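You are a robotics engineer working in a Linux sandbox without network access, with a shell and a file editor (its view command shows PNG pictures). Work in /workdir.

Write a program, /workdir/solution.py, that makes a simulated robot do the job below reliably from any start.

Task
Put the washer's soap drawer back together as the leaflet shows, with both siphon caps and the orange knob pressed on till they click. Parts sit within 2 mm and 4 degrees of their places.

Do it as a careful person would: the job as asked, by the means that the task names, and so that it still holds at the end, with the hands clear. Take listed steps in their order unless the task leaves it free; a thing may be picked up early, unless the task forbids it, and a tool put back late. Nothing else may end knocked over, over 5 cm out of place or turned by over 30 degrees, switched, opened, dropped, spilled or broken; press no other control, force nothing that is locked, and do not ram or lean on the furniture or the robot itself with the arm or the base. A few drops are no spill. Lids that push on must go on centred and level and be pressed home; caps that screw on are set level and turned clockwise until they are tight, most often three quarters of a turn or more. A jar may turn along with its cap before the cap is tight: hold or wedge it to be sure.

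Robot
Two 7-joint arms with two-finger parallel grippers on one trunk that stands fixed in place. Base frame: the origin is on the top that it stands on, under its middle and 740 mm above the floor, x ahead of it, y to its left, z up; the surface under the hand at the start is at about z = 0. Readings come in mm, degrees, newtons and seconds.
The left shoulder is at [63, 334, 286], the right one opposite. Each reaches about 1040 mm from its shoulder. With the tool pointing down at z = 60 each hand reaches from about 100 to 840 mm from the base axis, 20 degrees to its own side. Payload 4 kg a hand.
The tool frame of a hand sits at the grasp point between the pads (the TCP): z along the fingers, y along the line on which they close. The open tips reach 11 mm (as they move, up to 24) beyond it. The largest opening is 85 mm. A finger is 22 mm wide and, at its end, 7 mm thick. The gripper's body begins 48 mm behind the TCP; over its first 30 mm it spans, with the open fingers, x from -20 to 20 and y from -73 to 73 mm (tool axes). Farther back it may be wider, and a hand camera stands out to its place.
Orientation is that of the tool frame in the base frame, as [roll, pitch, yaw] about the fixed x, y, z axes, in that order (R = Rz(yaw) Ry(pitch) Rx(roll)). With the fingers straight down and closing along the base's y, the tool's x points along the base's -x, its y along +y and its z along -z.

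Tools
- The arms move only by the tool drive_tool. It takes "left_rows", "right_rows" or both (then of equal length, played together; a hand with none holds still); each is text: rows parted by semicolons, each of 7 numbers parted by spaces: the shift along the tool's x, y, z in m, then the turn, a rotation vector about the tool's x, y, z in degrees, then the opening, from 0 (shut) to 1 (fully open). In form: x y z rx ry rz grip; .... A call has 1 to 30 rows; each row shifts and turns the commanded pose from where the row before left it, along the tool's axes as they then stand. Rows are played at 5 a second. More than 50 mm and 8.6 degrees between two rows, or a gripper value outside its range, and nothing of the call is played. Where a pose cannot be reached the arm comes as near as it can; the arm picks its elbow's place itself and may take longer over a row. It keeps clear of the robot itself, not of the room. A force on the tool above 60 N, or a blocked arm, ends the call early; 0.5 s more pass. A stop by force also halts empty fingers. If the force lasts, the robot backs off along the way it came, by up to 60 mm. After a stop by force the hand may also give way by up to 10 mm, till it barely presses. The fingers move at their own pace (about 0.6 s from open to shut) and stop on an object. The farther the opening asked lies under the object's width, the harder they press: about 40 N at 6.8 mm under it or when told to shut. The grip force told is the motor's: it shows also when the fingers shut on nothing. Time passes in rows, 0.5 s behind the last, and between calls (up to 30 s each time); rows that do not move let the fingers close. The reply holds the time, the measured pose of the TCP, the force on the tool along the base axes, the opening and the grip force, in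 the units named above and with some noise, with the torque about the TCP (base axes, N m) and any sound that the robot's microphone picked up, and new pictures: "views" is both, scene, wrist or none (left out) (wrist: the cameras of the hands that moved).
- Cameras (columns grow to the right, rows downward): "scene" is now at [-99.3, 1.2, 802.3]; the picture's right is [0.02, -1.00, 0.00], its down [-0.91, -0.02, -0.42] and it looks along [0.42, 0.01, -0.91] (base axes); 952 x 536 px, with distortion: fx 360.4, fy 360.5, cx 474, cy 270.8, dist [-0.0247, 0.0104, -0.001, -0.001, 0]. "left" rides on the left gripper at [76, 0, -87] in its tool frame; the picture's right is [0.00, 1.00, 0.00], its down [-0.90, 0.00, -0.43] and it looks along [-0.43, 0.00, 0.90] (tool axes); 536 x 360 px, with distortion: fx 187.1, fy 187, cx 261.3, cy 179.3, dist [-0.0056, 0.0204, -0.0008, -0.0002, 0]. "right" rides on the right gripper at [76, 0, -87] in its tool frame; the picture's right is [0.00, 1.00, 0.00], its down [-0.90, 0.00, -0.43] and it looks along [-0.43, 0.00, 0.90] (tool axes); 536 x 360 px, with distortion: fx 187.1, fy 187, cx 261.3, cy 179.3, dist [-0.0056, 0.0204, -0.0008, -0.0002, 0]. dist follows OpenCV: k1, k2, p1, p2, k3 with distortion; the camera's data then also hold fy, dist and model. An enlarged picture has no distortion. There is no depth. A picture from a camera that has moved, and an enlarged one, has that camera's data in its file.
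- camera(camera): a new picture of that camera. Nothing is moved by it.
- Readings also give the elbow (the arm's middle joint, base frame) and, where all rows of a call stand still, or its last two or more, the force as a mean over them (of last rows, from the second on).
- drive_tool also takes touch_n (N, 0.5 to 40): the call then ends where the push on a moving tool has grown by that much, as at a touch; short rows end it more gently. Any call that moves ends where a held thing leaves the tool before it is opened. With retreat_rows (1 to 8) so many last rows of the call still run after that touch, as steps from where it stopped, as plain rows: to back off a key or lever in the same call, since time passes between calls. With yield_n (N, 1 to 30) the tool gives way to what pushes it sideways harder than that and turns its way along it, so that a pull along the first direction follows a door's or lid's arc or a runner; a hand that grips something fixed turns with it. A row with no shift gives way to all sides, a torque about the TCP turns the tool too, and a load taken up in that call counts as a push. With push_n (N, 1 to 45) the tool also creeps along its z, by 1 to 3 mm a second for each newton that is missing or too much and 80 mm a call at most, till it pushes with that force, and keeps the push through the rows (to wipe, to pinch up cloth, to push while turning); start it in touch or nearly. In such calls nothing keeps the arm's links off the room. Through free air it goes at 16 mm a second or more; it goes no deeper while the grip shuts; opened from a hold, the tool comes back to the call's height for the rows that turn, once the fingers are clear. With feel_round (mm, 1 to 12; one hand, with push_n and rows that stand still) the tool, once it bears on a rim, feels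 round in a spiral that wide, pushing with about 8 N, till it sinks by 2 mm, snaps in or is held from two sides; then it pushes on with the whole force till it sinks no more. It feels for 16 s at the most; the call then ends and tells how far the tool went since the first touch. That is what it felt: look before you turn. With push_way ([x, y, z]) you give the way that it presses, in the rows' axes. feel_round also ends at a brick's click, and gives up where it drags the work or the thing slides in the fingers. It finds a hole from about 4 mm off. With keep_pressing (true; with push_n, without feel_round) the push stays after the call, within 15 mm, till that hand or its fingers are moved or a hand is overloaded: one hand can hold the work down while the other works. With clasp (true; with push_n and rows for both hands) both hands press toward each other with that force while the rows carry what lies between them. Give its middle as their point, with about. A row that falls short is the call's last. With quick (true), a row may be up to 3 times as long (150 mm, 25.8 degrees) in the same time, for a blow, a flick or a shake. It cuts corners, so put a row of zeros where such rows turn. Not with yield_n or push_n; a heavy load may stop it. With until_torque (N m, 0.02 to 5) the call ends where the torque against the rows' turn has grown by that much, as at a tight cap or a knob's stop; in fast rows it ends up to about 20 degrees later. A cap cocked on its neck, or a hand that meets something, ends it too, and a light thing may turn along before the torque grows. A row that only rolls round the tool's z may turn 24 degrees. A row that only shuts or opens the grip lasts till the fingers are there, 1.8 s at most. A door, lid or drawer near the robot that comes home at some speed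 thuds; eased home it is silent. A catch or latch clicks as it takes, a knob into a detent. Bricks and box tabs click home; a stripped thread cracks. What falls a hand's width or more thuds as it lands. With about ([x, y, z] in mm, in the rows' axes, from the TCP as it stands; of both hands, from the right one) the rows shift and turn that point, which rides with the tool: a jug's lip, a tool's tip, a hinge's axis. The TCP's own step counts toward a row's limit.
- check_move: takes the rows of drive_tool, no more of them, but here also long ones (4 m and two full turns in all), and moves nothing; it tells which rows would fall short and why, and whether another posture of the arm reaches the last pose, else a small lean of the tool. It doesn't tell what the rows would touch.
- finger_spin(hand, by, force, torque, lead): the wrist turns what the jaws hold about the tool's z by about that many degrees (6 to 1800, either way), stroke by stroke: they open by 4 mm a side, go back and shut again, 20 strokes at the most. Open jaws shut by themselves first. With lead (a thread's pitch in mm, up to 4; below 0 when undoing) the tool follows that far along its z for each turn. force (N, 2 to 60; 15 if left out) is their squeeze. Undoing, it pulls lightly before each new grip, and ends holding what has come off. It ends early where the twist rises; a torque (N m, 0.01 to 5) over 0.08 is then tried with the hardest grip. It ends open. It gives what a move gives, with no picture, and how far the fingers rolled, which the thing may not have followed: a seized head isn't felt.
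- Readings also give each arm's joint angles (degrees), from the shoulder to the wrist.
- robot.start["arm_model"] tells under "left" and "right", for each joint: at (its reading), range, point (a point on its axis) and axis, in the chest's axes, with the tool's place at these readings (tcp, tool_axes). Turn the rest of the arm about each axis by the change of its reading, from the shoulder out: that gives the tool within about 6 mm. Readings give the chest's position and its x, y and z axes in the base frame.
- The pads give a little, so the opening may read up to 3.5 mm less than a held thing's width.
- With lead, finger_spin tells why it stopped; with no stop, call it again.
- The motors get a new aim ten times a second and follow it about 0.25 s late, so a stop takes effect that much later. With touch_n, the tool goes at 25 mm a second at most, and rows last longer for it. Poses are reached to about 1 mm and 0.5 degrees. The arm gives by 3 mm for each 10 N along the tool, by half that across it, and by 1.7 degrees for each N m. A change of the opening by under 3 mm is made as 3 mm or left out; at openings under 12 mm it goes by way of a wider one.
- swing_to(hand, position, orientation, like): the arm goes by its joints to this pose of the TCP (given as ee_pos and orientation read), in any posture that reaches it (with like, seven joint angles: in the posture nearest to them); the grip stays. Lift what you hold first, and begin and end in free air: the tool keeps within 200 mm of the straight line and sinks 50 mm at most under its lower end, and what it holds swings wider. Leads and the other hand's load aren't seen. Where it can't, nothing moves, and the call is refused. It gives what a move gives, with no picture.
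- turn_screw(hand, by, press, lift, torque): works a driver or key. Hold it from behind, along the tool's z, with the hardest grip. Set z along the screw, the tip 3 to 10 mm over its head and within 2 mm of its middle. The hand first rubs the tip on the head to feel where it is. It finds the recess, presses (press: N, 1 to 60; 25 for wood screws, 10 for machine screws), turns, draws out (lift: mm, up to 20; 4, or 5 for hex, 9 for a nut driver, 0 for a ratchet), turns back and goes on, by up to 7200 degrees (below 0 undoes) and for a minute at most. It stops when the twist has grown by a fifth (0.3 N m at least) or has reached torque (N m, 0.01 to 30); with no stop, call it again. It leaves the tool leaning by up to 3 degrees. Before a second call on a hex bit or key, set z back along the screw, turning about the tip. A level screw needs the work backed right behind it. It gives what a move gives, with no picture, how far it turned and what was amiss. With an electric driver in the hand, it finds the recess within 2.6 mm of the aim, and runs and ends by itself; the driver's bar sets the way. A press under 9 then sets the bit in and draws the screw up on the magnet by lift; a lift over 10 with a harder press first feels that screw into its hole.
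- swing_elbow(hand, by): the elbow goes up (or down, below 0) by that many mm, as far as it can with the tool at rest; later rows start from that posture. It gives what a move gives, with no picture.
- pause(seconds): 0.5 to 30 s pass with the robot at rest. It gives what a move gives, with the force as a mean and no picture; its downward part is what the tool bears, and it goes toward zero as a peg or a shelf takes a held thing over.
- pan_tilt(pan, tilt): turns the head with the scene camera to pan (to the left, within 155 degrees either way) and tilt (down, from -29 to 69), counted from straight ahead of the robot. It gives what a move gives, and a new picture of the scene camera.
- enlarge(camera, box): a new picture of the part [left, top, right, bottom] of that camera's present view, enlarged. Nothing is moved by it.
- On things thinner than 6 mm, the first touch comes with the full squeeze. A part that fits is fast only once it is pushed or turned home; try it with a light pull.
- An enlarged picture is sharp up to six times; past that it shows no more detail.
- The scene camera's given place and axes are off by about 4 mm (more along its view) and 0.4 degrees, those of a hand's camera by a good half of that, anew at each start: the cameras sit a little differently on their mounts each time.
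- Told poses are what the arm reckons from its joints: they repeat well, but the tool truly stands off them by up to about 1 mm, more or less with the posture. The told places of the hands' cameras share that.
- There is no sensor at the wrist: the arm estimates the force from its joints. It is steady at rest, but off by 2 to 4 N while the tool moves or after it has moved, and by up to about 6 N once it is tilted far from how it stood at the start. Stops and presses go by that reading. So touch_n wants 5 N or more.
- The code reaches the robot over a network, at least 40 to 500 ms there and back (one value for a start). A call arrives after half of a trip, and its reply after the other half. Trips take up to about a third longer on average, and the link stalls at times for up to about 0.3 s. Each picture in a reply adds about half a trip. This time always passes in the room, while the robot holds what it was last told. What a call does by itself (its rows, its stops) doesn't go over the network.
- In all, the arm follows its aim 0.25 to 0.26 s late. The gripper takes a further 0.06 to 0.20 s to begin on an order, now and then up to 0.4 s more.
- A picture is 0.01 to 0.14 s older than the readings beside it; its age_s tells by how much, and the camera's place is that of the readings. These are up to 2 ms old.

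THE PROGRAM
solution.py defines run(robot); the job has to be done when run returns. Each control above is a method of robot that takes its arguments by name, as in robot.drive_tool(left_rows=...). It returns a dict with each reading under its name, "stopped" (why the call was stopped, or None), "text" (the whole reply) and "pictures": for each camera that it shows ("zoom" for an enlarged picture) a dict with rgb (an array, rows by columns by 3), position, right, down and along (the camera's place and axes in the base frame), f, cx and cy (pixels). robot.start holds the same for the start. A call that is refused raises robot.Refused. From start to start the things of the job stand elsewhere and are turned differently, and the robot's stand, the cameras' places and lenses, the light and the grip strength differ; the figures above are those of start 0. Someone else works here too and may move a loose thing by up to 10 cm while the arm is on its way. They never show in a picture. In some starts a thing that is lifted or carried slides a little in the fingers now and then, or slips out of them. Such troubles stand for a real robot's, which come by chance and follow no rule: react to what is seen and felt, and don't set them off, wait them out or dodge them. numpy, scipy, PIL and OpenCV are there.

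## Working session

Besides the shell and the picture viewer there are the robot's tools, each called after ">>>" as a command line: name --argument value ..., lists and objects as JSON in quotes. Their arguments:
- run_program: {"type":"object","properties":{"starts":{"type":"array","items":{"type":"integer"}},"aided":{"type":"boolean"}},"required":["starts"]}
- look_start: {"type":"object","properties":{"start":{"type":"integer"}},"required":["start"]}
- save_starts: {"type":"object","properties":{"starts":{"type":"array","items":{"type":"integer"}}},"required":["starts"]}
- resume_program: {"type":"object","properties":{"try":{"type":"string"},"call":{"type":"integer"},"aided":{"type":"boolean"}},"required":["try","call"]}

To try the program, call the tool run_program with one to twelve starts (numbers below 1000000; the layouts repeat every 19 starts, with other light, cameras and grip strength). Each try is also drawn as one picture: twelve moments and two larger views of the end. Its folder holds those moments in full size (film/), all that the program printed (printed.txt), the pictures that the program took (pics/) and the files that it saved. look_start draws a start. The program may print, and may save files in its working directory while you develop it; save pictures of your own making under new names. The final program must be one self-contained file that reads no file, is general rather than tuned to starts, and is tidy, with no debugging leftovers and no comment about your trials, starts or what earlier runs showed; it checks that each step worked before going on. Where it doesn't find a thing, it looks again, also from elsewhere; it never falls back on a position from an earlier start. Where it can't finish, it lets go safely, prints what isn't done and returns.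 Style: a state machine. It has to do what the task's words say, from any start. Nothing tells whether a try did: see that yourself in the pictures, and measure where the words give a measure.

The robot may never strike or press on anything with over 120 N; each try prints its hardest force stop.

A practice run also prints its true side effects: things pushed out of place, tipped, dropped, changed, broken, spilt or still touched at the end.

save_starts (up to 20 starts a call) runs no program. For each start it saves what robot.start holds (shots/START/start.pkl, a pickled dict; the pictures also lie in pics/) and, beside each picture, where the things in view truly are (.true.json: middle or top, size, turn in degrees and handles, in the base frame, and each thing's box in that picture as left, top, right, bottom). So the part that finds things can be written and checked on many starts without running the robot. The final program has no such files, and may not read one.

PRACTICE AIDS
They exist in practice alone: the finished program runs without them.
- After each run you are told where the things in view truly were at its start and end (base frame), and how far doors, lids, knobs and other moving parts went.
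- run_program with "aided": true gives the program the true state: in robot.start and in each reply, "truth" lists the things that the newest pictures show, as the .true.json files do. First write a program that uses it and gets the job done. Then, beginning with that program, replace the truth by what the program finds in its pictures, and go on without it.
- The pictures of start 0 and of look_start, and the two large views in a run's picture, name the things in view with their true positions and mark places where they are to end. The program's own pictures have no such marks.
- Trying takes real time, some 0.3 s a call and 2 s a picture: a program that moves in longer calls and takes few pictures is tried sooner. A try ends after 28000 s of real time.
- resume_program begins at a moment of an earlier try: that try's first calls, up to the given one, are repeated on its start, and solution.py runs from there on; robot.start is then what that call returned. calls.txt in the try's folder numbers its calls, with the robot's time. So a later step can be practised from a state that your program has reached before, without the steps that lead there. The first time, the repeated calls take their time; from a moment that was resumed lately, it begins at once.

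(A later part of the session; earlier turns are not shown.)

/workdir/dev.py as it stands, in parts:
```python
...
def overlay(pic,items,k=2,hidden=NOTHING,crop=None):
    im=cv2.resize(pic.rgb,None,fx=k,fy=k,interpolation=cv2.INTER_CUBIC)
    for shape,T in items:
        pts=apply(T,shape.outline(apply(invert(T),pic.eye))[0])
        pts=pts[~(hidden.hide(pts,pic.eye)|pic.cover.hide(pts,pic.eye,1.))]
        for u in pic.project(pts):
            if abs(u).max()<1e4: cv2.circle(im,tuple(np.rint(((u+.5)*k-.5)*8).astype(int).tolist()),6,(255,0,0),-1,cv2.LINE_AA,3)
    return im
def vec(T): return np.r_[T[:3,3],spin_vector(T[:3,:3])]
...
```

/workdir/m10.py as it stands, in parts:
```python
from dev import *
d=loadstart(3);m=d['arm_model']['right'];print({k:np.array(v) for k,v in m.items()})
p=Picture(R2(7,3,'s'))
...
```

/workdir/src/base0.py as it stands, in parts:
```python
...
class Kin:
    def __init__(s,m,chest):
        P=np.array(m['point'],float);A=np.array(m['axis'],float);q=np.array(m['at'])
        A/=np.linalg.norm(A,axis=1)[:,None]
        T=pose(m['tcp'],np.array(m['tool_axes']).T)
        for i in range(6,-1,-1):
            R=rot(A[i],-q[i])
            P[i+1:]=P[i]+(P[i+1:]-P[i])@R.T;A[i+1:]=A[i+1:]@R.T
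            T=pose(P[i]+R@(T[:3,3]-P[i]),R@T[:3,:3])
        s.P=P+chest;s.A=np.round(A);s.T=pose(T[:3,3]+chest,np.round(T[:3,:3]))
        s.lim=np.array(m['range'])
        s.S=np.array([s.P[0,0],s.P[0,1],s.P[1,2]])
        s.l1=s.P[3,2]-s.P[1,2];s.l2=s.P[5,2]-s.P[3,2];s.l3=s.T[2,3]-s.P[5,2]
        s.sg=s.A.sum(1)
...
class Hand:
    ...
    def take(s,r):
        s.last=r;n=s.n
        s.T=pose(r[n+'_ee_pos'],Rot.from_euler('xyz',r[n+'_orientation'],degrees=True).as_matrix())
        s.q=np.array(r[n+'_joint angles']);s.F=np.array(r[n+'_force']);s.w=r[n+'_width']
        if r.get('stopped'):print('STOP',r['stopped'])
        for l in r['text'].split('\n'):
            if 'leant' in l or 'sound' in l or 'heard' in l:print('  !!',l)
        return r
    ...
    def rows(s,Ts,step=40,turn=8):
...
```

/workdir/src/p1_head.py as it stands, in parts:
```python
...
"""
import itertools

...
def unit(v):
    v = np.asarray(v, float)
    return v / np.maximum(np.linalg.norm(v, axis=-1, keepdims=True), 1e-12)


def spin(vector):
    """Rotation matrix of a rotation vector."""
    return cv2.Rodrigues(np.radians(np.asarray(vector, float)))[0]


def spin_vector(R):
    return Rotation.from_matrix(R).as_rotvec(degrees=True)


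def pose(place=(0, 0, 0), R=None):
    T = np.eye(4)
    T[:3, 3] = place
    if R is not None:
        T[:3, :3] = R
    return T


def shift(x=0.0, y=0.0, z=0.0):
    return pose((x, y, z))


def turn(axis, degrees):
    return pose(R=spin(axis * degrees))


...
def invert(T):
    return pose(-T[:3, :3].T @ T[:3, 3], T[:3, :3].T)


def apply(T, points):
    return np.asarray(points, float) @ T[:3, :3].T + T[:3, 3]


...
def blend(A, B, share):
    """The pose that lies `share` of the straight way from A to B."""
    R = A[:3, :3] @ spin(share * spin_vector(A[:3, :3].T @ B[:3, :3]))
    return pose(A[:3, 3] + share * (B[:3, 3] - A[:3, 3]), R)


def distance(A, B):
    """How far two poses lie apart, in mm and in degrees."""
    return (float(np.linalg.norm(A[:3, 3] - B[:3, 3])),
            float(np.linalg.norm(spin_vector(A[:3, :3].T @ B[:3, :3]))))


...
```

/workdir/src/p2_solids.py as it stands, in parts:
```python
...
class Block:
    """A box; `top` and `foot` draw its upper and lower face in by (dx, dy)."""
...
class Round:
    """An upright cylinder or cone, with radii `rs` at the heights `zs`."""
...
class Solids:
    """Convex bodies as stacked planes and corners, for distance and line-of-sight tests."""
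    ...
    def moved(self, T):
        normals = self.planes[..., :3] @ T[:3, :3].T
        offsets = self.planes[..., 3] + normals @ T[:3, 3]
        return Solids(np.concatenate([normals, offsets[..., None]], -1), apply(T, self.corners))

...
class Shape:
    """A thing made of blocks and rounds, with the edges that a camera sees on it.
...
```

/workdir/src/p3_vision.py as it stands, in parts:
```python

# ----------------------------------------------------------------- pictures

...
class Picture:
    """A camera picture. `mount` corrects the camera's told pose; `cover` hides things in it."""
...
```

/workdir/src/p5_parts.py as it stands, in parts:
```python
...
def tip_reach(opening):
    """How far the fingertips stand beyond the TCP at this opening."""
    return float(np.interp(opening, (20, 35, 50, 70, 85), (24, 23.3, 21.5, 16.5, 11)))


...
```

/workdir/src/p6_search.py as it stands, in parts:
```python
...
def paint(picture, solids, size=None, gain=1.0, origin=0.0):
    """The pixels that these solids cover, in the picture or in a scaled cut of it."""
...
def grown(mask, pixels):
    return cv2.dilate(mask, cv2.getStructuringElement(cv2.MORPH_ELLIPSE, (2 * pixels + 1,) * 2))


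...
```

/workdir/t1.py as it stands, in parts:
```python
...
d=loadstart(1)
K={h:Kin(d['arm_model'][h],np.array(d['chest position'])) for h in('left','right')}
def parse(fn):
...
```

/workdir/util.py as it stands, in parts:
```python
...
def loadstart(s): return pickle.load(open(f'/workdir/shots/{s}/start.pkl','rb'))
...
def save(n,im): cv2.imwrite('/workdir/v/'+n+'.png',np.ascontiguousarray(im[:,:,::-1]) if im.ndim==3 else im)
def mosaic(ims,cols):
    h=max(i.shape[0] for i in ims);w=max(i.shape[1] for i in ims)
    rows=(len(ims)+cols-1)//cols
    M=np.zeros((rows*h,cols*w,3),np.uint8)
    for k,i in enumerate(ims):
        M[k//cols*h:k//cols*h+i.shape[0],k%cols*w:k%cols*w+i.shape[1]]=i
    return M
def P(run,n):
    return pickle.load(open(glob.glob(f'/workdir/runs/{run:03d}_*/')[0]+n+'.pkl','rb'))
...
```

```bash
cd /workdir; cat > src/p7_arm.py <<'EOF'


# ------------------------------------------------------------------- the arms

class Setback(Exception):
    """A step did not work as planned; the job decides how to go on."""


@functools.lru_cache(maxsize=None)
def gripper(opening):
    """The hand at this opening, in its tool frame."""
    h, t = opening / 2, tip_reach(opening)
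    bodies = [Block((-20, 20), (-42, 42), (-90, -48)), Block((-58, -30), (-15, 15), (-110, -80)),
              Block((20, 102), (-18, 18), (-120, -90)), Block((0, 78), (-47, 47), (-190, -142)),
              Round((0, 0), (46, 46), (-310, -142)), Round((0, 0), (38, 38), (-142, -90))]
    for s in SIDES:
        bodies += [Block((-11, 11), (s * h, s * (h + 7)), (t - 37.5, t)),
                   Block((-8, 8), (s * (h + 7), s * (h + 13.5)), (t - 37.5, t - 6)),
                   Block((-14, 14), (s * (h + 1), s * (h + 32)), (t - 55, t - 38)),
                   Block((-19.5, 19.5), (s * 6, s * (h + 14)), (-78, t - 43)),
                   Block((-14, 14), (s * 30, s * max(70, h + 32)), (-90, t - 50))]
    return Shape(bodies, spacing=5.0)


def thinned(points, cell):
    """One of the points from each cube of this size."""
    return points[np.unique(np.floor(points / cell), axis=0, return_index=True)[1]]


def rod(a, b, radius):
    z = unit(b - a)
    x = unit(np.cross(z, np.eye(3)[np.argmin(np.abs(z))]))
    body = Round((0, 0), (radius, radius), (-0.8 * radius, np.linalg.norm(b - a) + 0.8 * radius))
    return Solids.of([body]).moved(pose(a, np.stack([x, np.cross(z, x), z], 1)))


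def zyz(R):
    """Both sets of z-y-z angles for each rotation matrix."""
    first = np.degrees(np.stack([np.arctan2(R[:, 1, 2], R[:, 0, 2]), np.arccos(np.clip(R[:, 2, 2], -1, 1)),
                                 np.arctan2(R[:, 2, 1], -R[:, 2, 0])], 1))
    return first, first * (1, -1, 1) + (180, 0, 180)


class Chain:
    """Kinematics of a seven-joint arm with a ball shoulder and a ball wrist."""

    SWIVELS = np.radians(np.arange(-75, 76, 15))
    LINK_RADII = np.array([58, 52, 52, 52, 52, 58, 52, 50, 50, 50])

    def __init__(self, model, chest):
        points, axes = np.array(model["point"], float), unit(model["axis"])
        tool = pose(model["tcp"], np.array(model["tool_axes"]).T)
        for i in reversed(range(7)):
            back = shift(*points[i]) @ turn(axes[i], -model["at"][i]) @ shift(*-points[i])
            points[i + 1:], axes[i + 1:], tool = apply(back, points[i + 1:]), axes[i + 1:] @ back[:3, :3].T, back @ tool
        self.points, self.axes = points + chest, np.round(axes)
        self.tool = pose(tool[:3, 3] + chest, np.round(tool[:3, :3]))
        self.limits = np.array(model["range"], float)
        self.shoulder = np.r_[self.points[0, :2], self.points[1, 2]]
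        self.upper, self.fore, self.hand = np.diff(np.r_[self.points[[1, 3, 5], 2], self.tool[2, 3]])

    def forward(self, postures):
        """The tool's poses, and the centres of balls that fill the links, for rows of joint angles."""
        postures = np.atleast_2d(postures)
        G, joints = np.tile(np.eye(4), (len(postures), 1, 1)), []
        for point, axis, angles in zip(self.points, self.axes, postures.T):
            joints.append(G[:, :3, :3] @ point + G[:, :3, 3])
            link = np.tile(np.eye(4), (len(postures), 1, 1))
            link[:, :3, :3] = Rotation.from_rotvec(np.outer(angles, axis), degrees=True).as_matrix()
            link[:, :3, 3] = point - link[:, :3, :3] @ point
            G = G @ link
        balls = np.concatenate([np.linspace(joints[1], joints[3], 6), np.linspace(joints[3], joints[5], 5)[1:]])
        return G @ self.tool, balls.swapaxes(0, 1)

    def inverse(self, T):
        """Joint angles for a tool pose, for each swivel of the elbow, and their room to the limits."""
        line = T[:3, 3] - self.hand * T[:3, 2] - self.shoulder
        span, u = np.linalg.norm(line), unit(line)
        bend = np.arccos(np.clip((span ** 2 - self.upper ** 2 - self.fore ** 2) / (2 * self.upper * self.fore), -1, 1))
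        up = unit(Z - u * u[2])
        along = np.clip((span ** 2 + self.upper ** 2 - self.fore ** 2) / (2 * span * self.upper), -1, 1)
        out = np.outer(np.cos(self.SWIVELS), up) + np.outer(np.sin(self.SWIVELS), np.cross(u, up))
        z = along * u + np.sqrt(1 - along ** 2) * out
        x = np.sqrt(1 - along ** 2) * u - along * out
        shoulder = np.stack([x, np.cross(z, x), z], 2)
        wrist = (shoulder @ spin(Y * np.degrees(bend))).swapaxes(1, 2) @ T[:3, :3] @ self.tool[:3, :3].T
        elbow = np.full((len(z), 1), np.degrees(bend))
        postures = np.vstack([np.hstack([a, elbow, b]) for a in zyz(shoulder) for b in zyz(wrist)])
        postures = (postures * self.axes.sum(1) + 180) % 360 - 180
        room = np.minimum(postures - self.limits[:, 0], self.limits[:, 1] - postures) * (0.3, 1, 0.3, 1.5, 0.3, 1, 0.4)
        return postures, np.minimum(room.min(1), postures[:, 3] - 15)


class Arm:
    """One arm: its readings, its camera, and moves that keep clear of `obstacles(arm)`."""

    REST = {"left": (-35, 0, 0, 80, 0, 100, 0), "right": (0, 0, 0, 80, 0, 100, 0)}

    def __init__(self, robot, name):
        self.robot, self.name = robot, name
        self.chain = Chain(robot.start["arm_model"][name], np.array(robot.start["chest position"]))
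        self.rest = np.array(self.REST[name], float)
        self.read(robot.start)
        self.asked = 85.0
        self.view = Picture(robot.start["pictures"][name])
        self.camera = invert(self.T) @ self.view.told
        self.load, self.held = None, None

    def read(self, reply):
        self.T = pose(reply[self.name + "_ee_pos"],
                      Rotation.from_euler("xyz", reply[self.name + "_orientation"], degrees=True).as_matrix())
        self.joints = np.array(reply[self.name + "_joint angles"], float)
        self.opening = reply[self.name + "_width"]
        return reply

    def shape(self):
        return gripper(round(max(self.opening, 0)))

    def pedestal(self):
        return rod(self.chain.shoulder * (1, 1, 0), self.chain.shoulder, 54)

    def solids(self, joints=None):
        """The whole arm as it stands, or in another posture."""
        tools, balls = self.chain.forward(self.joints if joints is None else joints)
        tool = self.T if joints is None else tools[0]
        return (self.shape().solids.moved(tool) + self.pedestal()
                + rod(balls[0, 0], balls[0, 5], 55) + rod(balls[0, 5], balls[0, -1], 50))

    def outline(self):
        """Points on the hand and on what it holds, in the tool frame."""
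        points = self.shape().points
        if self.load:
            points = np.vstack([points, apply(self.held, self.load.shape.points)])
        return thinned(points, 14)

    # -- planning

    def link_room(self, postures, obstacles):
        """How far the links keep from the obstacles in each posture."""
        balls = self.chain.forward(postures)[1][:, 1:]
        gaps = obstacles.gaps(balls.reshape(-1, 3), 120).reshape(len(balls), -1)
        return (gaps - Chain.LINK_RADII[1:]).min(1)

    def hand_room(self, postures, points, obstacles):
        """How far the hand keeps from the obstacles and from its own upper arm in each posture."""
        tools, balls = self.chain.forward(postures)
        placed = points @ tools[:, :3, :3].swapaxes(1, 2) + tools[:, None, :3, 3]
        gaps = (obstacles + self.pedestal()).gaps(placed.reshape(-1, 3), 40).reshape(len(tools), -1)
        own = np.linalg.norm(placed[:, ::3, None] - balls[:, None, :6], axis=3) - Chain.LINK_RADII[:6]
        return np.minimum(gaps.min(1), own.min((1, 2)))

    def posture(self, poses, obstacles, start=None):
        """Cost and joint angles of the best posture for the first pose that can drive on through the others."""
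        postures, room = self.chain.inverse(poses[0])
        paths = [postures]
        for T in poses[1:]:
            following, more = self.chain.inverse(T)
            room = np.where(np.abs(following - paths[-1]).max(1) < 60, np.minimum(room, more), -1)
            paths.append(following)
        swivel = np.tile(np.abs(Chain.SWIVELS), 4)
        travel = np.abs(postures - (self.joints if start is None else start))
        costs = travel.max(1) / 120 + travel.sum(1) / 600 + swivel + 6 / np.maximum(room, 0.1) + 3 * (postures[:, 5] < 0)
        valid = np.flatnonzero(room > 3)
        if not len(valid):
            return np.inf, None
        clear = self.link_room(np.vstack([p[valid] for p in paths]), obstacles).reshape(len(paths), -1).min(0)
        costs = np.where(clear > 18, costs[valid] + 30 / np.maximum(clear, 1), np.inf)
        best = np.argmin(costs)
        return (costs[best], postures[valid[best]]) if np.isfinite(costs[best]) else (np.inf, None)

    def route(self, goal, obstacles):
        """Postures that lead to the goal by straight, clear joint moves, or None."""
        points = self.outline()
        ends = np.array([self.joints, goal])
        links = min(15, self.link_room(ends, obstacles).min() - 3)
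        hand = min(22, self.hand_room(ends, points, obstacles).min() - 2)

        def clear(a, b):
            between = np.linspace(a, b, int(np.abs(b - a).max() / 2) + 2)
            return all(self.link_room(part, obstacles).min() > links and self.hand_room(part, points, obstacles).min() > hand
                       for part in (between[2::5], between) if len(part))

        if clear(*ends):
            return [goal]
        random = np.random.default_rng(0)
        from_start, from_goal = [], []
        for attempt in range(400):
            centre = (ends.mean(0), ends[0], ends[1], (ends.mean(0) + self.rest) / 2)[attempt % 4]
            via = np.clip(centre + random.normal(size=7) * (6 + attempt / 10), *(self.chain.limits + (8, -8)).T)
            if self.link_room(via, obstacles)[0] < 25 or self.hand_room(via, points, obstacles)[0] < 35:
                continue
            first, last = clear(ends[0], via), clear(via, goal)
            if first and last:
                return [via, goal]
            if first or last:
                for other in (from_goal if first else from_start)[-2:] if attempt > 60 else ():
                    if clear(via, other):
                        return [via, other, goal] if first else [other, via, goal]
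                (from_start if first else from_goal).append(via)
        return None

    # -- moving

    def swing(self, goal, obstacles):
        """Goes to a posture through free air."""
        if np.abs(goal - self.joints).max() < 1:
            return
        route = self.route(goal, obstacles)
        if route is None:
            raise Setback(f"the {self.name} arm finds no clear way")
        for posture in route:
            self._swing_straight(posture)

    def _swing_straight(self, goal):
        tools = self.chain.forward(np.linspace(self.joints, goal, 21))[0]
        places = tools[:, :3, 3]
        bow = np.linalg.norm(places - np.linspace(places[0], places[-1], 21), axis=1).max()
        if bow > 140 or places[:, 2].min() < min(places[0, 2], places[-1, 2]) - 30:
            self._swing_straight((self.joints + goal) / 2)
            return self._swing_straight(goal)
        orientation = Rotation.from_matrix(tools[-1, :3, :3]).as_euler("xyz", degrees=True)
        try:
            reply = self.read(self.robot.swing_to(hand=self.name, position=places[-1].tolist(),
                                                  orientation=orientation.tolist(), like=goal.tolist()))
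        except self.robot.Refused as refusal:
            raise Setback(f"a swing was refused: {refusal}") from None
        if reply["stopped"]:
            raise Setback(f"a swing was stopped: {reply['stopped']}")

    def play(self, rows, **options):
        """Plays rows of shift (mm) and turn at the opening last asked for."""
        for first in range(0, len(rows), 30):
            text = "; ".join(" ".join(f"{v:.6f}" for v in (*np.divide(row[:3], 1000), *row[3:], self.asked / 85))
                             for row in rows[first:first + 30])
            reply = self.read(self.robot.drive_tool(**{self.name + "_rows": text}, **options))
            if reply["stopped"]:
                break
        return reply

    def drive(self, goal, step=12.0, **options):
        """Goes straight to a pose, `step` mm a row. Tells whether nothing stopped it."""
        length, angle = distance(self.T, goal)
        count = int(max(length / step, angle / 4)) + 1
        poses = [blend(self.T, goal, i / count) for i in range(count + 1)]
        steps = [invert(a) @ b for a, b in zip(poses, poses[1:])]
        return not self.play([np.r_[S[:3, 3], spin_vector(S[:3, :3])] for S in steps], **options)["stopped"]

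    def trim(self, goal, probes, tolerance=0.5):
        """Nudges the tool till these points of the tool frame lie, seen from above, as they do at the goal."""
        for _ in range(8):
            misses = apply(self.T, probes) - apply(goal, probes)
            if np.linalg.norm(misses * (1, 1, 0.3), axis=1).max() < tolerance and distance(self.T, goal)[1] < 0.6:
                break
            self.drive(blend(self.T, goal, 0.8) if distance(self.T, goal)[0] < 1.5 else goal, 4)
            tolerance *= 1.07

    def fingers(self, opening):
        self.asked = float(opening)
        self.play([np.zeros(6)])

    def press(self, force, rows=6):
        """Pushes along the tool with this force. Tells whether a click was heard."""
        return "click" in self.play([np.zeros(6)] * rows, push_n=force)["text"].lower()
EOF
sed -i 's/^import itertools$/import functools\nimport itertools/' src/p1_head.py
cat > m12.py <<'EOF'
from dev import *
class Rb: pass
r=Rb();r.start=loadstart(1)
for n in('left','right'):
    a=Arm(r,n);T,b=a.chain.forward(a.joints);print(vec(invert(a.T)@T[0]),b[0,5],r.start[n+'_elbow'],a.chain.upper,a.chain.fore,a.chain.hand,vec(a.camera))
    t=time.time();q,room=a.chain.inverse(a.T);print(time.time()-t)
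    Ts=a.chain.forward(q)[0];print(max(distance(x,a.T)[0] for x in Ts),max(distance(x,a.T)[1] for x in Ts),(room>3).sum())
    print(len(a.shape().points),len(a.outline()))
d=P(6,'own40');p=Picture(d);im1=overlay(p,[(gripper(40),d['T'])],1)
d=P(6,'g_face40');p=Picture(d);im2=overlay(p,[(gripper(40),d['T'])],1)
d=P(6,'g_side40');p=Picture(d);im3=overlay(p,[(gripper(40),d['T'])],1)
p=Picture(r.start['pictures']['scene'])
m=paint(p,Arm(r,'left').solids()+Arm(r,'right').solids()+rod(np.zeros(3),Z*200,50))
im=p.rgb.copy();im[(grown(m,1)-m)>0]=(255,0,0)
save('a',np.hstack([im,cv2.resize(mosaic([im1,im2,im3],2),(804,536))]))
EOF
python3 m12.py
```

```text
[ 0.1  -0.63  0.05  0.06  0.    0.09] [169.71 338.76 692.24] [169.9, 338.9, 692.1] 420.820464561564 314.2737480083558 309.49995161800257 [ 75.1    0.2  -86.7  -19.96 -19.88  88.39]
0.0003349781036376953
24.754769412935648 6.922455015112491e-14 30
1049 304
[-0.02  0.22 -0.03 -0.02 -0.02 -0.07] [ 171.4  -364.68  690.4 ] [171.0, -365.1, 690.0] 420.82200244455794 314.3178152319381 309.5002698523199 [ 76.1   -0.7  -88.   -19.97 -19.85  88.4 ]
0.0002562999725341797
24.75759221841055 7.340956499106489e-14 32
1049 304
```

View /workdir/v/a.png

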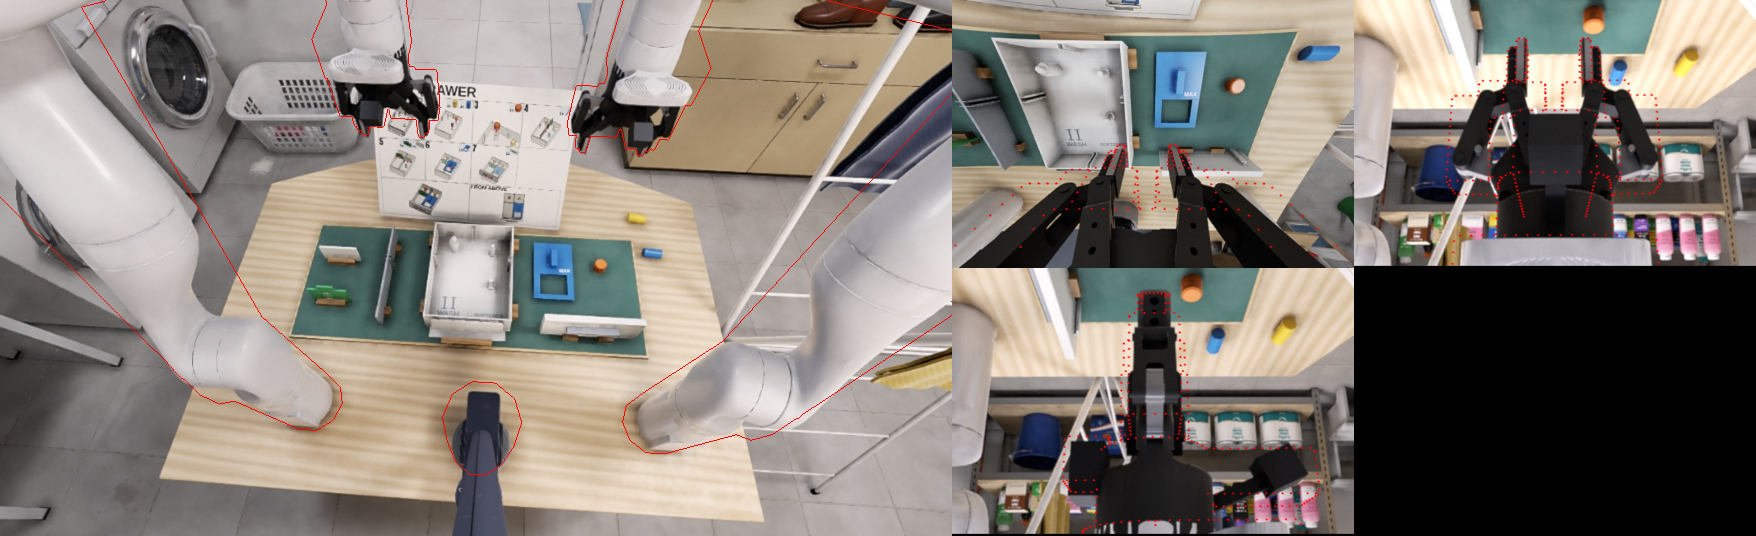

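```bash
cd /workdir && ls -la . src && cat src/p1_head.py src/p2_solids.py
```

```text
.:
total 116
drwxr-xr-x  8 agent agent 4096 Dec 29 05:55 .
drwxr-xr-x 22 root  root  4096 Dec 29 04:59 ..
-rw-r--r--  1 agent agent 1728 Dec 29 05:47 dev.py
-rw-r--r--  1 agent agent  705 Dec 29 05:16 kin0.py
-rw-r--r--  1 agent agent  771 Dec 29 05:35 m1.py
-rw-r--r--  1 agent agent 1091 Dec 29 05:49 m10.py
-rw-r--r--  1 agent agent  800 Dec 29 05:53 m11.py
-rw-r--r--  1 agent agent  935 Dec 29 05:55 m12.py
-rw-r--r--  1 agent agent  581 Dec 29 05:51 m2.py
-rw-r--r--  1 agent agent 1729 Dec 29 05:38 m3.py
-rw-r--r--  1 agent agent 1095 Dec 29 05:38 m4.py
-rw-r--r--  1 agent agent 1813 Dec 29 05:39 m5.py
-rw-r--r--  1 agent agent 2333 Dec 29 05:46 m6.py
-rw-r--r--  1 agent agent 1848 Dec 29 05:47 m7.py
-rw-r--r--  1 agent agent 2423 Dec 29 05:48 m8.py
-rw-r--r--  1 agent agent 1541 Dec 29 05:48 m9.py
drwxr-xr-x  2 agent agent 4096 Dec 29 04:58 pics
drwxr-xr-x 19 agent agent 4096 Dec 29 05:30 runs
drwxr-xr-x 21 agent agent 4096 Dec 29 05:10 shots
-rw-r--r--  1 agent agent 7556 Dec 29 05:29 solution.py
drwxr-xr-x  2 agent agent 4096 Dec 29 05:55 src
drwxr-xr-x  3 agent agent 4096 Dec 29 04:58 start0
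-rw-r--r--  1 agent agent 1729 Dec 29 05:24 t1.py
-rw-r--r--  1 agent agent  323 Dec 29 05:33 t2.py
-rw-r--r--  1 agent agent 4213 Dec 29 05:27 util.py
drwxr-xr-x  2 agent agent 4096 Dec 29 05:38 v

src:
total 100
drwxr-xr-x 2 agent agent  4096 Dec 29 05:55 .
drwxr-xr-x 8 agent agent  4096 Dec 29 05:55 ..
-rw-r--r-- 1 agent agent  6337 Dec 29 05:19 base0.py
-rw-r--r-- 1 agent agent  1131 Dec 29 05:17 e1.py
-rw-r--r-- 1 agent agent  1751 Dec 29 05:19 e2.py
-rw-r--r-- 1 agent agent  3021 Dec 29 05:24 e3.py
-rw-r--r-- 1 agent agent  1219 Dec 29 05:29 e4.py
-rw-r--r-- 1 agent agent  2235 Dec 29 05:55 p1_head.py
-rw-r--r-- 1 agent agent  8654 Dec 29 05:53 p2_solids.py
-rw-r--r-- 1 agent agent 11225 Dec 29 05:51 p3_vision.py
-rw-r--r-- 1 agent agent  4215 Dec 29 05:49 p4_models.py
-rw-r--r-- 1 agent agent  4619 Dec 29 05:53 p5_parts.py
-rw-r--r-- 1 agent agent  6930 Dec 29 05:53 p6_search.py
-rw-r--r-- 1 agent agent 13559 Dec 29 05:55 p7_arm.py
"""Put the washer's soap drawer together, step by step as its leaflet shows.

Each part goes through the same states: find it with the head camera, measure
it from close by, pick it up, pass it to the other hand if it lay on its side,
line it up over its place by camera, lower it by feel, let go and check it.

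Lengths are in mm, angles in degrees, forces in N. A pose is a 4 x 4 matrix, in
the robot's base frame unless said otherwise.
"""
import functools
import itertools

import cv2
import numpy as np
from scipy import ndimage
from scipy.optimize import least_squares
from scipy.spatial.transform import Rotation


# ---------------------------------------------------------------- geometry

X, Y, Z = np.eye(3)


def unit(v):
    v = np.asarray(v, float)
    return v / np.maximum(np.linalg.norm(v, axis=-1, keepdims=True), 1e-12)


def spin(vector):
    """Rotation matrix of a rotation vector."""
    return cv2.Rodrigues(np.radians(np.asarray(vector, float)))[0]


def spin_vector(R):
    return Rotation.from_matrix(R).as_rotvec(degrees=True)


def pose(place=(0, 0, 0), R=None):
    T = np.eye(4)
    T[:3, 3] = place
    if R is not None:
        T[:3, :3] = R
    return T


def shift(x=0.0, y=0.0, z=0.0):
    return pose((x, y, z))


def turn(axis, degrees):
    return pose(R=spin(axis * degrees))


def twist(v):
    """Pose of a shift and a rotation vector, given as six numbers."""
    return pose(v[:3], spin(v[3:]))


def invert(T):
    return pose(-T[:3, :3].T @ T[:3, 3], T[:3, :3].T)


def apply(T, points):
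    return np.asarray(points, float) @ T[:3, :3].T + T[:3, 3]


def angle_between(a, b):
    return float(np.degrees(np.arccos(np.clip(unit(a) @ unit(b), -1, 1))))


def yaw_of(T):
    return float(np.degrees(np.arctan2(T[1, 0], T[0, 0])))


def blend(A, B, share):
    """The pose that lies `share` of the straight way from A to B."""
    R = A[:3, :3] @ spin(share * spin_vector(A[:3, :3].T @ B[:3, :3]))
    return pose(A[:3, 3] + share * (B[:3, 3] - A[:3, 3]), R)


def distance(A, B):
    """How far two poses lie apart, in mm and in degrees."""
    return (float(np.linalg.norm(A[:3, 3] - B[:3, 3])),
            float(np.linalg.norm(spin_vector(A[:3, :3].T @ B[:3, :3]))))


DOWN = turn(X, 180)


# ------------------------------------------------------------ solid models

FACES, CORNERS = 12, 20


class Block:
    """A box; `top` and `foot` draw its upper and lower face in by (dx, dy)."""

    SIDES = ((0, 1, 3, 2), (4, 6, 7, 5), (0, 4, 5, 1), (2, 3, 7, 6), (0, 2, 6, 4), (1, 5, 7, 3))

    def __init__(self, xs, ys, zs, top=(0, 0), foot=(0, 0), fillet=0.0):
        self.fillet = fillet
        self.corners = np.array([
            (x + sx * inset[0], y + sy * inset[1], z)
            for z, inset in zip(sorted(zs), (foot, top))
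            for y, sy in zip(sorted(ys), (1, -1))
            for x, sx in zip(sorted(xs), (1, -1))], float)
        planes = []
        for side in self.SIDES:
            a, b, c, d = self.corners[list(side)]
            normal = unit(np.cross(c - a, d - b))
            normal *= np.sign(normal @ (a - self.corners.mean(0)))
            planes.append([*normal, normal @ a])
        self.planes = np.array(planes)

    def edges(self):
        """Yields both ends of each edge and the normals of its two faces."""
        for i, j in itertools.combinations(range(6), 2):
            ends = sorted(set(self.SIDES[i]) & set(self.SIDES[j]))
            if len(ends) == 2:
                yield (*self.corners[ends], self.planes[i, :3], self.planes[j, :3])


class Round:
    """An upright cylinder or cone, with radii `rs` at the heights `zs`."""

    def __init__(self, centre, rs, zs):
        self.centre, self.rs, self.zs = np.array([*centre, 0.0]), rs, zs
        count = FACES - 2
        angles = np.arange(count) * 2 * np.pi / count
        ring = np.stack([np.cos(angles), np.sin(angles), 0 * angles], 1)
        self.corners = np.vstack([self.centre + r * ring + z * Z for r, z in zip(rs, zs)])
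        inner = np.cos(np.pi / count) * np.array(rs)
        outward = unit(ring + np.roll(ring, 1, 0))
        normals = unit(outward * (zs[1] - zs[0]) + Z * (inner[0] - inner[1]))
        offsets = np.sum(normals * (self.centre + inner[0] * outward + zs[0] * Z), 1)
        self.planes = np.vstack([np.c_[normals, offsets], [0, 0, 1, zs[1]], [0, 0, -1, -zs[0]]])


class Solids:
    """Convex bodies as stacked planes and corners, for distance and line-of-sight tests."""

    def __init__(self, planes, corners):
        self.planes, self.corners = planes, corners
        self.low, self.high = corners.min(1), corners.max(1)

    @classmethod
    def of(cls, bodies):
        return cls(np.reshape([np.resize(b.planes, (FACES, 4)) for b in bodies], (-1, FACES, 4)),
                   np.reshape([np.resize(b.corners, (CORNERS, 3)) for b in bodies], (-1, CORNERS, 3)))

    def moved(self, T):
        normals = self.planes[..., :3] @ T[:3, :3].T
        offsets = self.planes[..., 3] + normals @ T[:3, 3]
        return Solids(np.concatenate([normals, offsets[..., None]], -1), apply(T, self.corners))

    def __add__(self, other):
        return Solids(np.concatenate([self.planes, other.planes]), np.concatenate([self.corners, other.corners]))

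    def gaps(self, points, within=100.0):
        """Distance of each point from the nearest body (below 0 inside), up to `within`."""
        gaps = np.full(len(points), float(within))
        if not len(points):
            return gaps
        near = np.all((self.low - within < points.max(0)) & (self.high + within > points.min(0)), 1)
        for planes, low, high in zip(self.planes[near], self.low[near], self.high[near]):
            boxed = np.linalg.norm(points - np.clip(points, low, high), axis=1)
            close = np.flatnonzero(boxed < gaps.clip(1e-9))
            heights = (points[close] @ planes[:, :3].T - planes[:, 3]).max(1)
            gaps[close] = np.minimum(gaps[close], np.where(boxed[close] > 0, np.maximum(heights, boxed[close]), heights))
        return gaps

    def hide(self, points, eye, margin=-0.15):
        """Which points are hidden from the eye by the bodies, grown by `margin`."""
        hidden = np.zeros(len(points), bool)
        if not len(self.planes) or not len(points):
            return hidden
        sights = eye - points
        rays, centres = unit(sights), (self.low + self.high) / 2
        radii = np.linalg.norm(self.high - centres, axis=1) + 1.5 * abs(margin)
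        offside = np.sum((centres - eye) ** 2, 1)[:, None] - ((centres - eye) @ rays.T) ** 2
        for planes, passing in zip(self.planes, offside < radii[:, None] ** 2):
            close = np.flatnonzero(passing & ~hidden)
            rate = sights[close] @ planes[:, :3].T
            share = (planes[:, 3] + margin - points[close] @ planes[:, :3].T) / np.where(rate == 0, 1e-9, rate)
            enter, leave = np.where(rate < 0, share, 0).max(1), np.where(rate >= 0, share, 1).min(1)
            hidden[close] = np.minimum(leave, 1) > np.maximum(enter, 0)
        return hidden


NOTHING = Solids.of([])


class Shape:
    """A thing made of blocks and rounds, with the edges that a camera sees on it.

    `rings` are further circles (x, y, z, radius) drawn on it, such as a groove.
    """

    def __init__(self, bodies, rings=(), spacing=3.0):
        self.solids = Solids.of(bodies)
        self.corners = np.vstack([b.corners for b in bodies])
        self.low, self.high = self.corners.min(0), self.corners.max(0)
        self.middle = (self.low + self.high) / 2
        self.rounds = [b for b in bodies if isinstance(b, Round)]
        self.spacing = spacing
        rows = [self._block_edges(b, Solids.of([o for o in bodies if o is not b]))
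                for b in bodies if isinstance(b, Block)]
        circles = {(*b.centre[:2], z, r) for b in self.rounds for r, z in zip(b.rs, b.zs)}
        rows += [self._circle(*c) for c in sorted(circles | set(rings))]
        rows = np.vstack(rows)
        rows = rows[self.solids.gaps(rows[:, :3], 1) > -0.1]
        self.points, self.tangents, self.faces_a, self.faces_b = np.split(rows[:, :12], 4, 1)
        self.fillets = rows[:, 12]

    def _block_edges(self, block, others):
        rows = []
        for a, b, face_a, face_b in block.edges():
            length = np.linalg.norm(b - a)
            if length >= 2.5:
                count = int(max(2, length / self.spacing))
                for share in (np.arange(count) + 0.5) / count:
                    rows.append([*(a + share * (b - a)), *unit(b - a), *face_a, *face_b, block.fillet])
        rows = np.array(rows)
        keep = np.ones(len(rows), bool)
        if len(others.planes):
            for face, other in ((rows[:, 6:9], rows[:, 9:12]), (rows[:, 9:12], rows[:, 6:9])):
                beyond = rows[:, :3] + 0.1 * other
                flush = (others.gaps(beyond - 0.1 * face, 1) < 0) & (others.gaps(beyond + 0.1 * face, 1) > 0)
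                keep &= ~flush
        return rows[keep]

    def _circle(self, x, y, z, radius):
        angles = np.linspace(0, 2 * np.pi, int(max(12, 2 * np.pi * radius / self.spacing)), endpoint=False)
        return np.array([[x + radius * c, y + radius * s, z, -s, c, 0, c, s, 0, 0, 0, 1, 0]
                         for c, s in zip(np.cos(angles), np.sin(angles))])

    def outline(self, eye):
        """Points and tangents of the edges that show from `eye`, all in the shape's frame."""
        sight = unit(eye - self.points)
        corner = unit(self.faces_a + self.faces_b)
        rim = unit(np.cross(sight, self.tangents))
        rim *= np.sign(np.sum(rim * corner, 1))[:, None]
        on_rim = np.sum(self.faces_a * sight, 1) * np.sum(self.faces_b * sight, 1) < 0
        rounded = np.where(on_rim[:, None], rim, corner) - self.faces_a - self.faces_b
        probes, tangents = [self.points], [self.tangents]
        points = [self.points + self.fillets[:, None] * rounded]
        for body in self.rounds:
            (r0, r1), (z0, z1) = body.rs, body.zs
            to_eye = eye - body.centre
            cosine = (r0 + (r1 - r0) * (to_eye[2] - z0) / (z1 - z0)) / max(np.hypot(*to_eye[:2]), 1e-6)
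            if abs(cosine) < 0.95:
                count = int(max(2, (z1 - z0) / self.spacing))
                shares = (np.arange(count)[:, None] + 0.5) / count
                for side in (-1, 1):
                    angle = np.arctan2(to_eye[1], to_eye[0]) + side * np.arccos(cosine)
                    out = np.array([np.cos(angle), np.sin(angle), 0])
                    a, b = body.centre + r0 * out + z0 * Z, body.centre + r1 * out + z1 * Z
                    points.append(a + shares * (b - a))
                    probes.append(points[-1])
                    tangents.append(np.tile(unit(b - a), (count, 1)))
        seen = ~self.solids.hide(np.vstack(probes), eye)
        return np.vstack(points)[seen], np.vstack(tangents)[seen]
```

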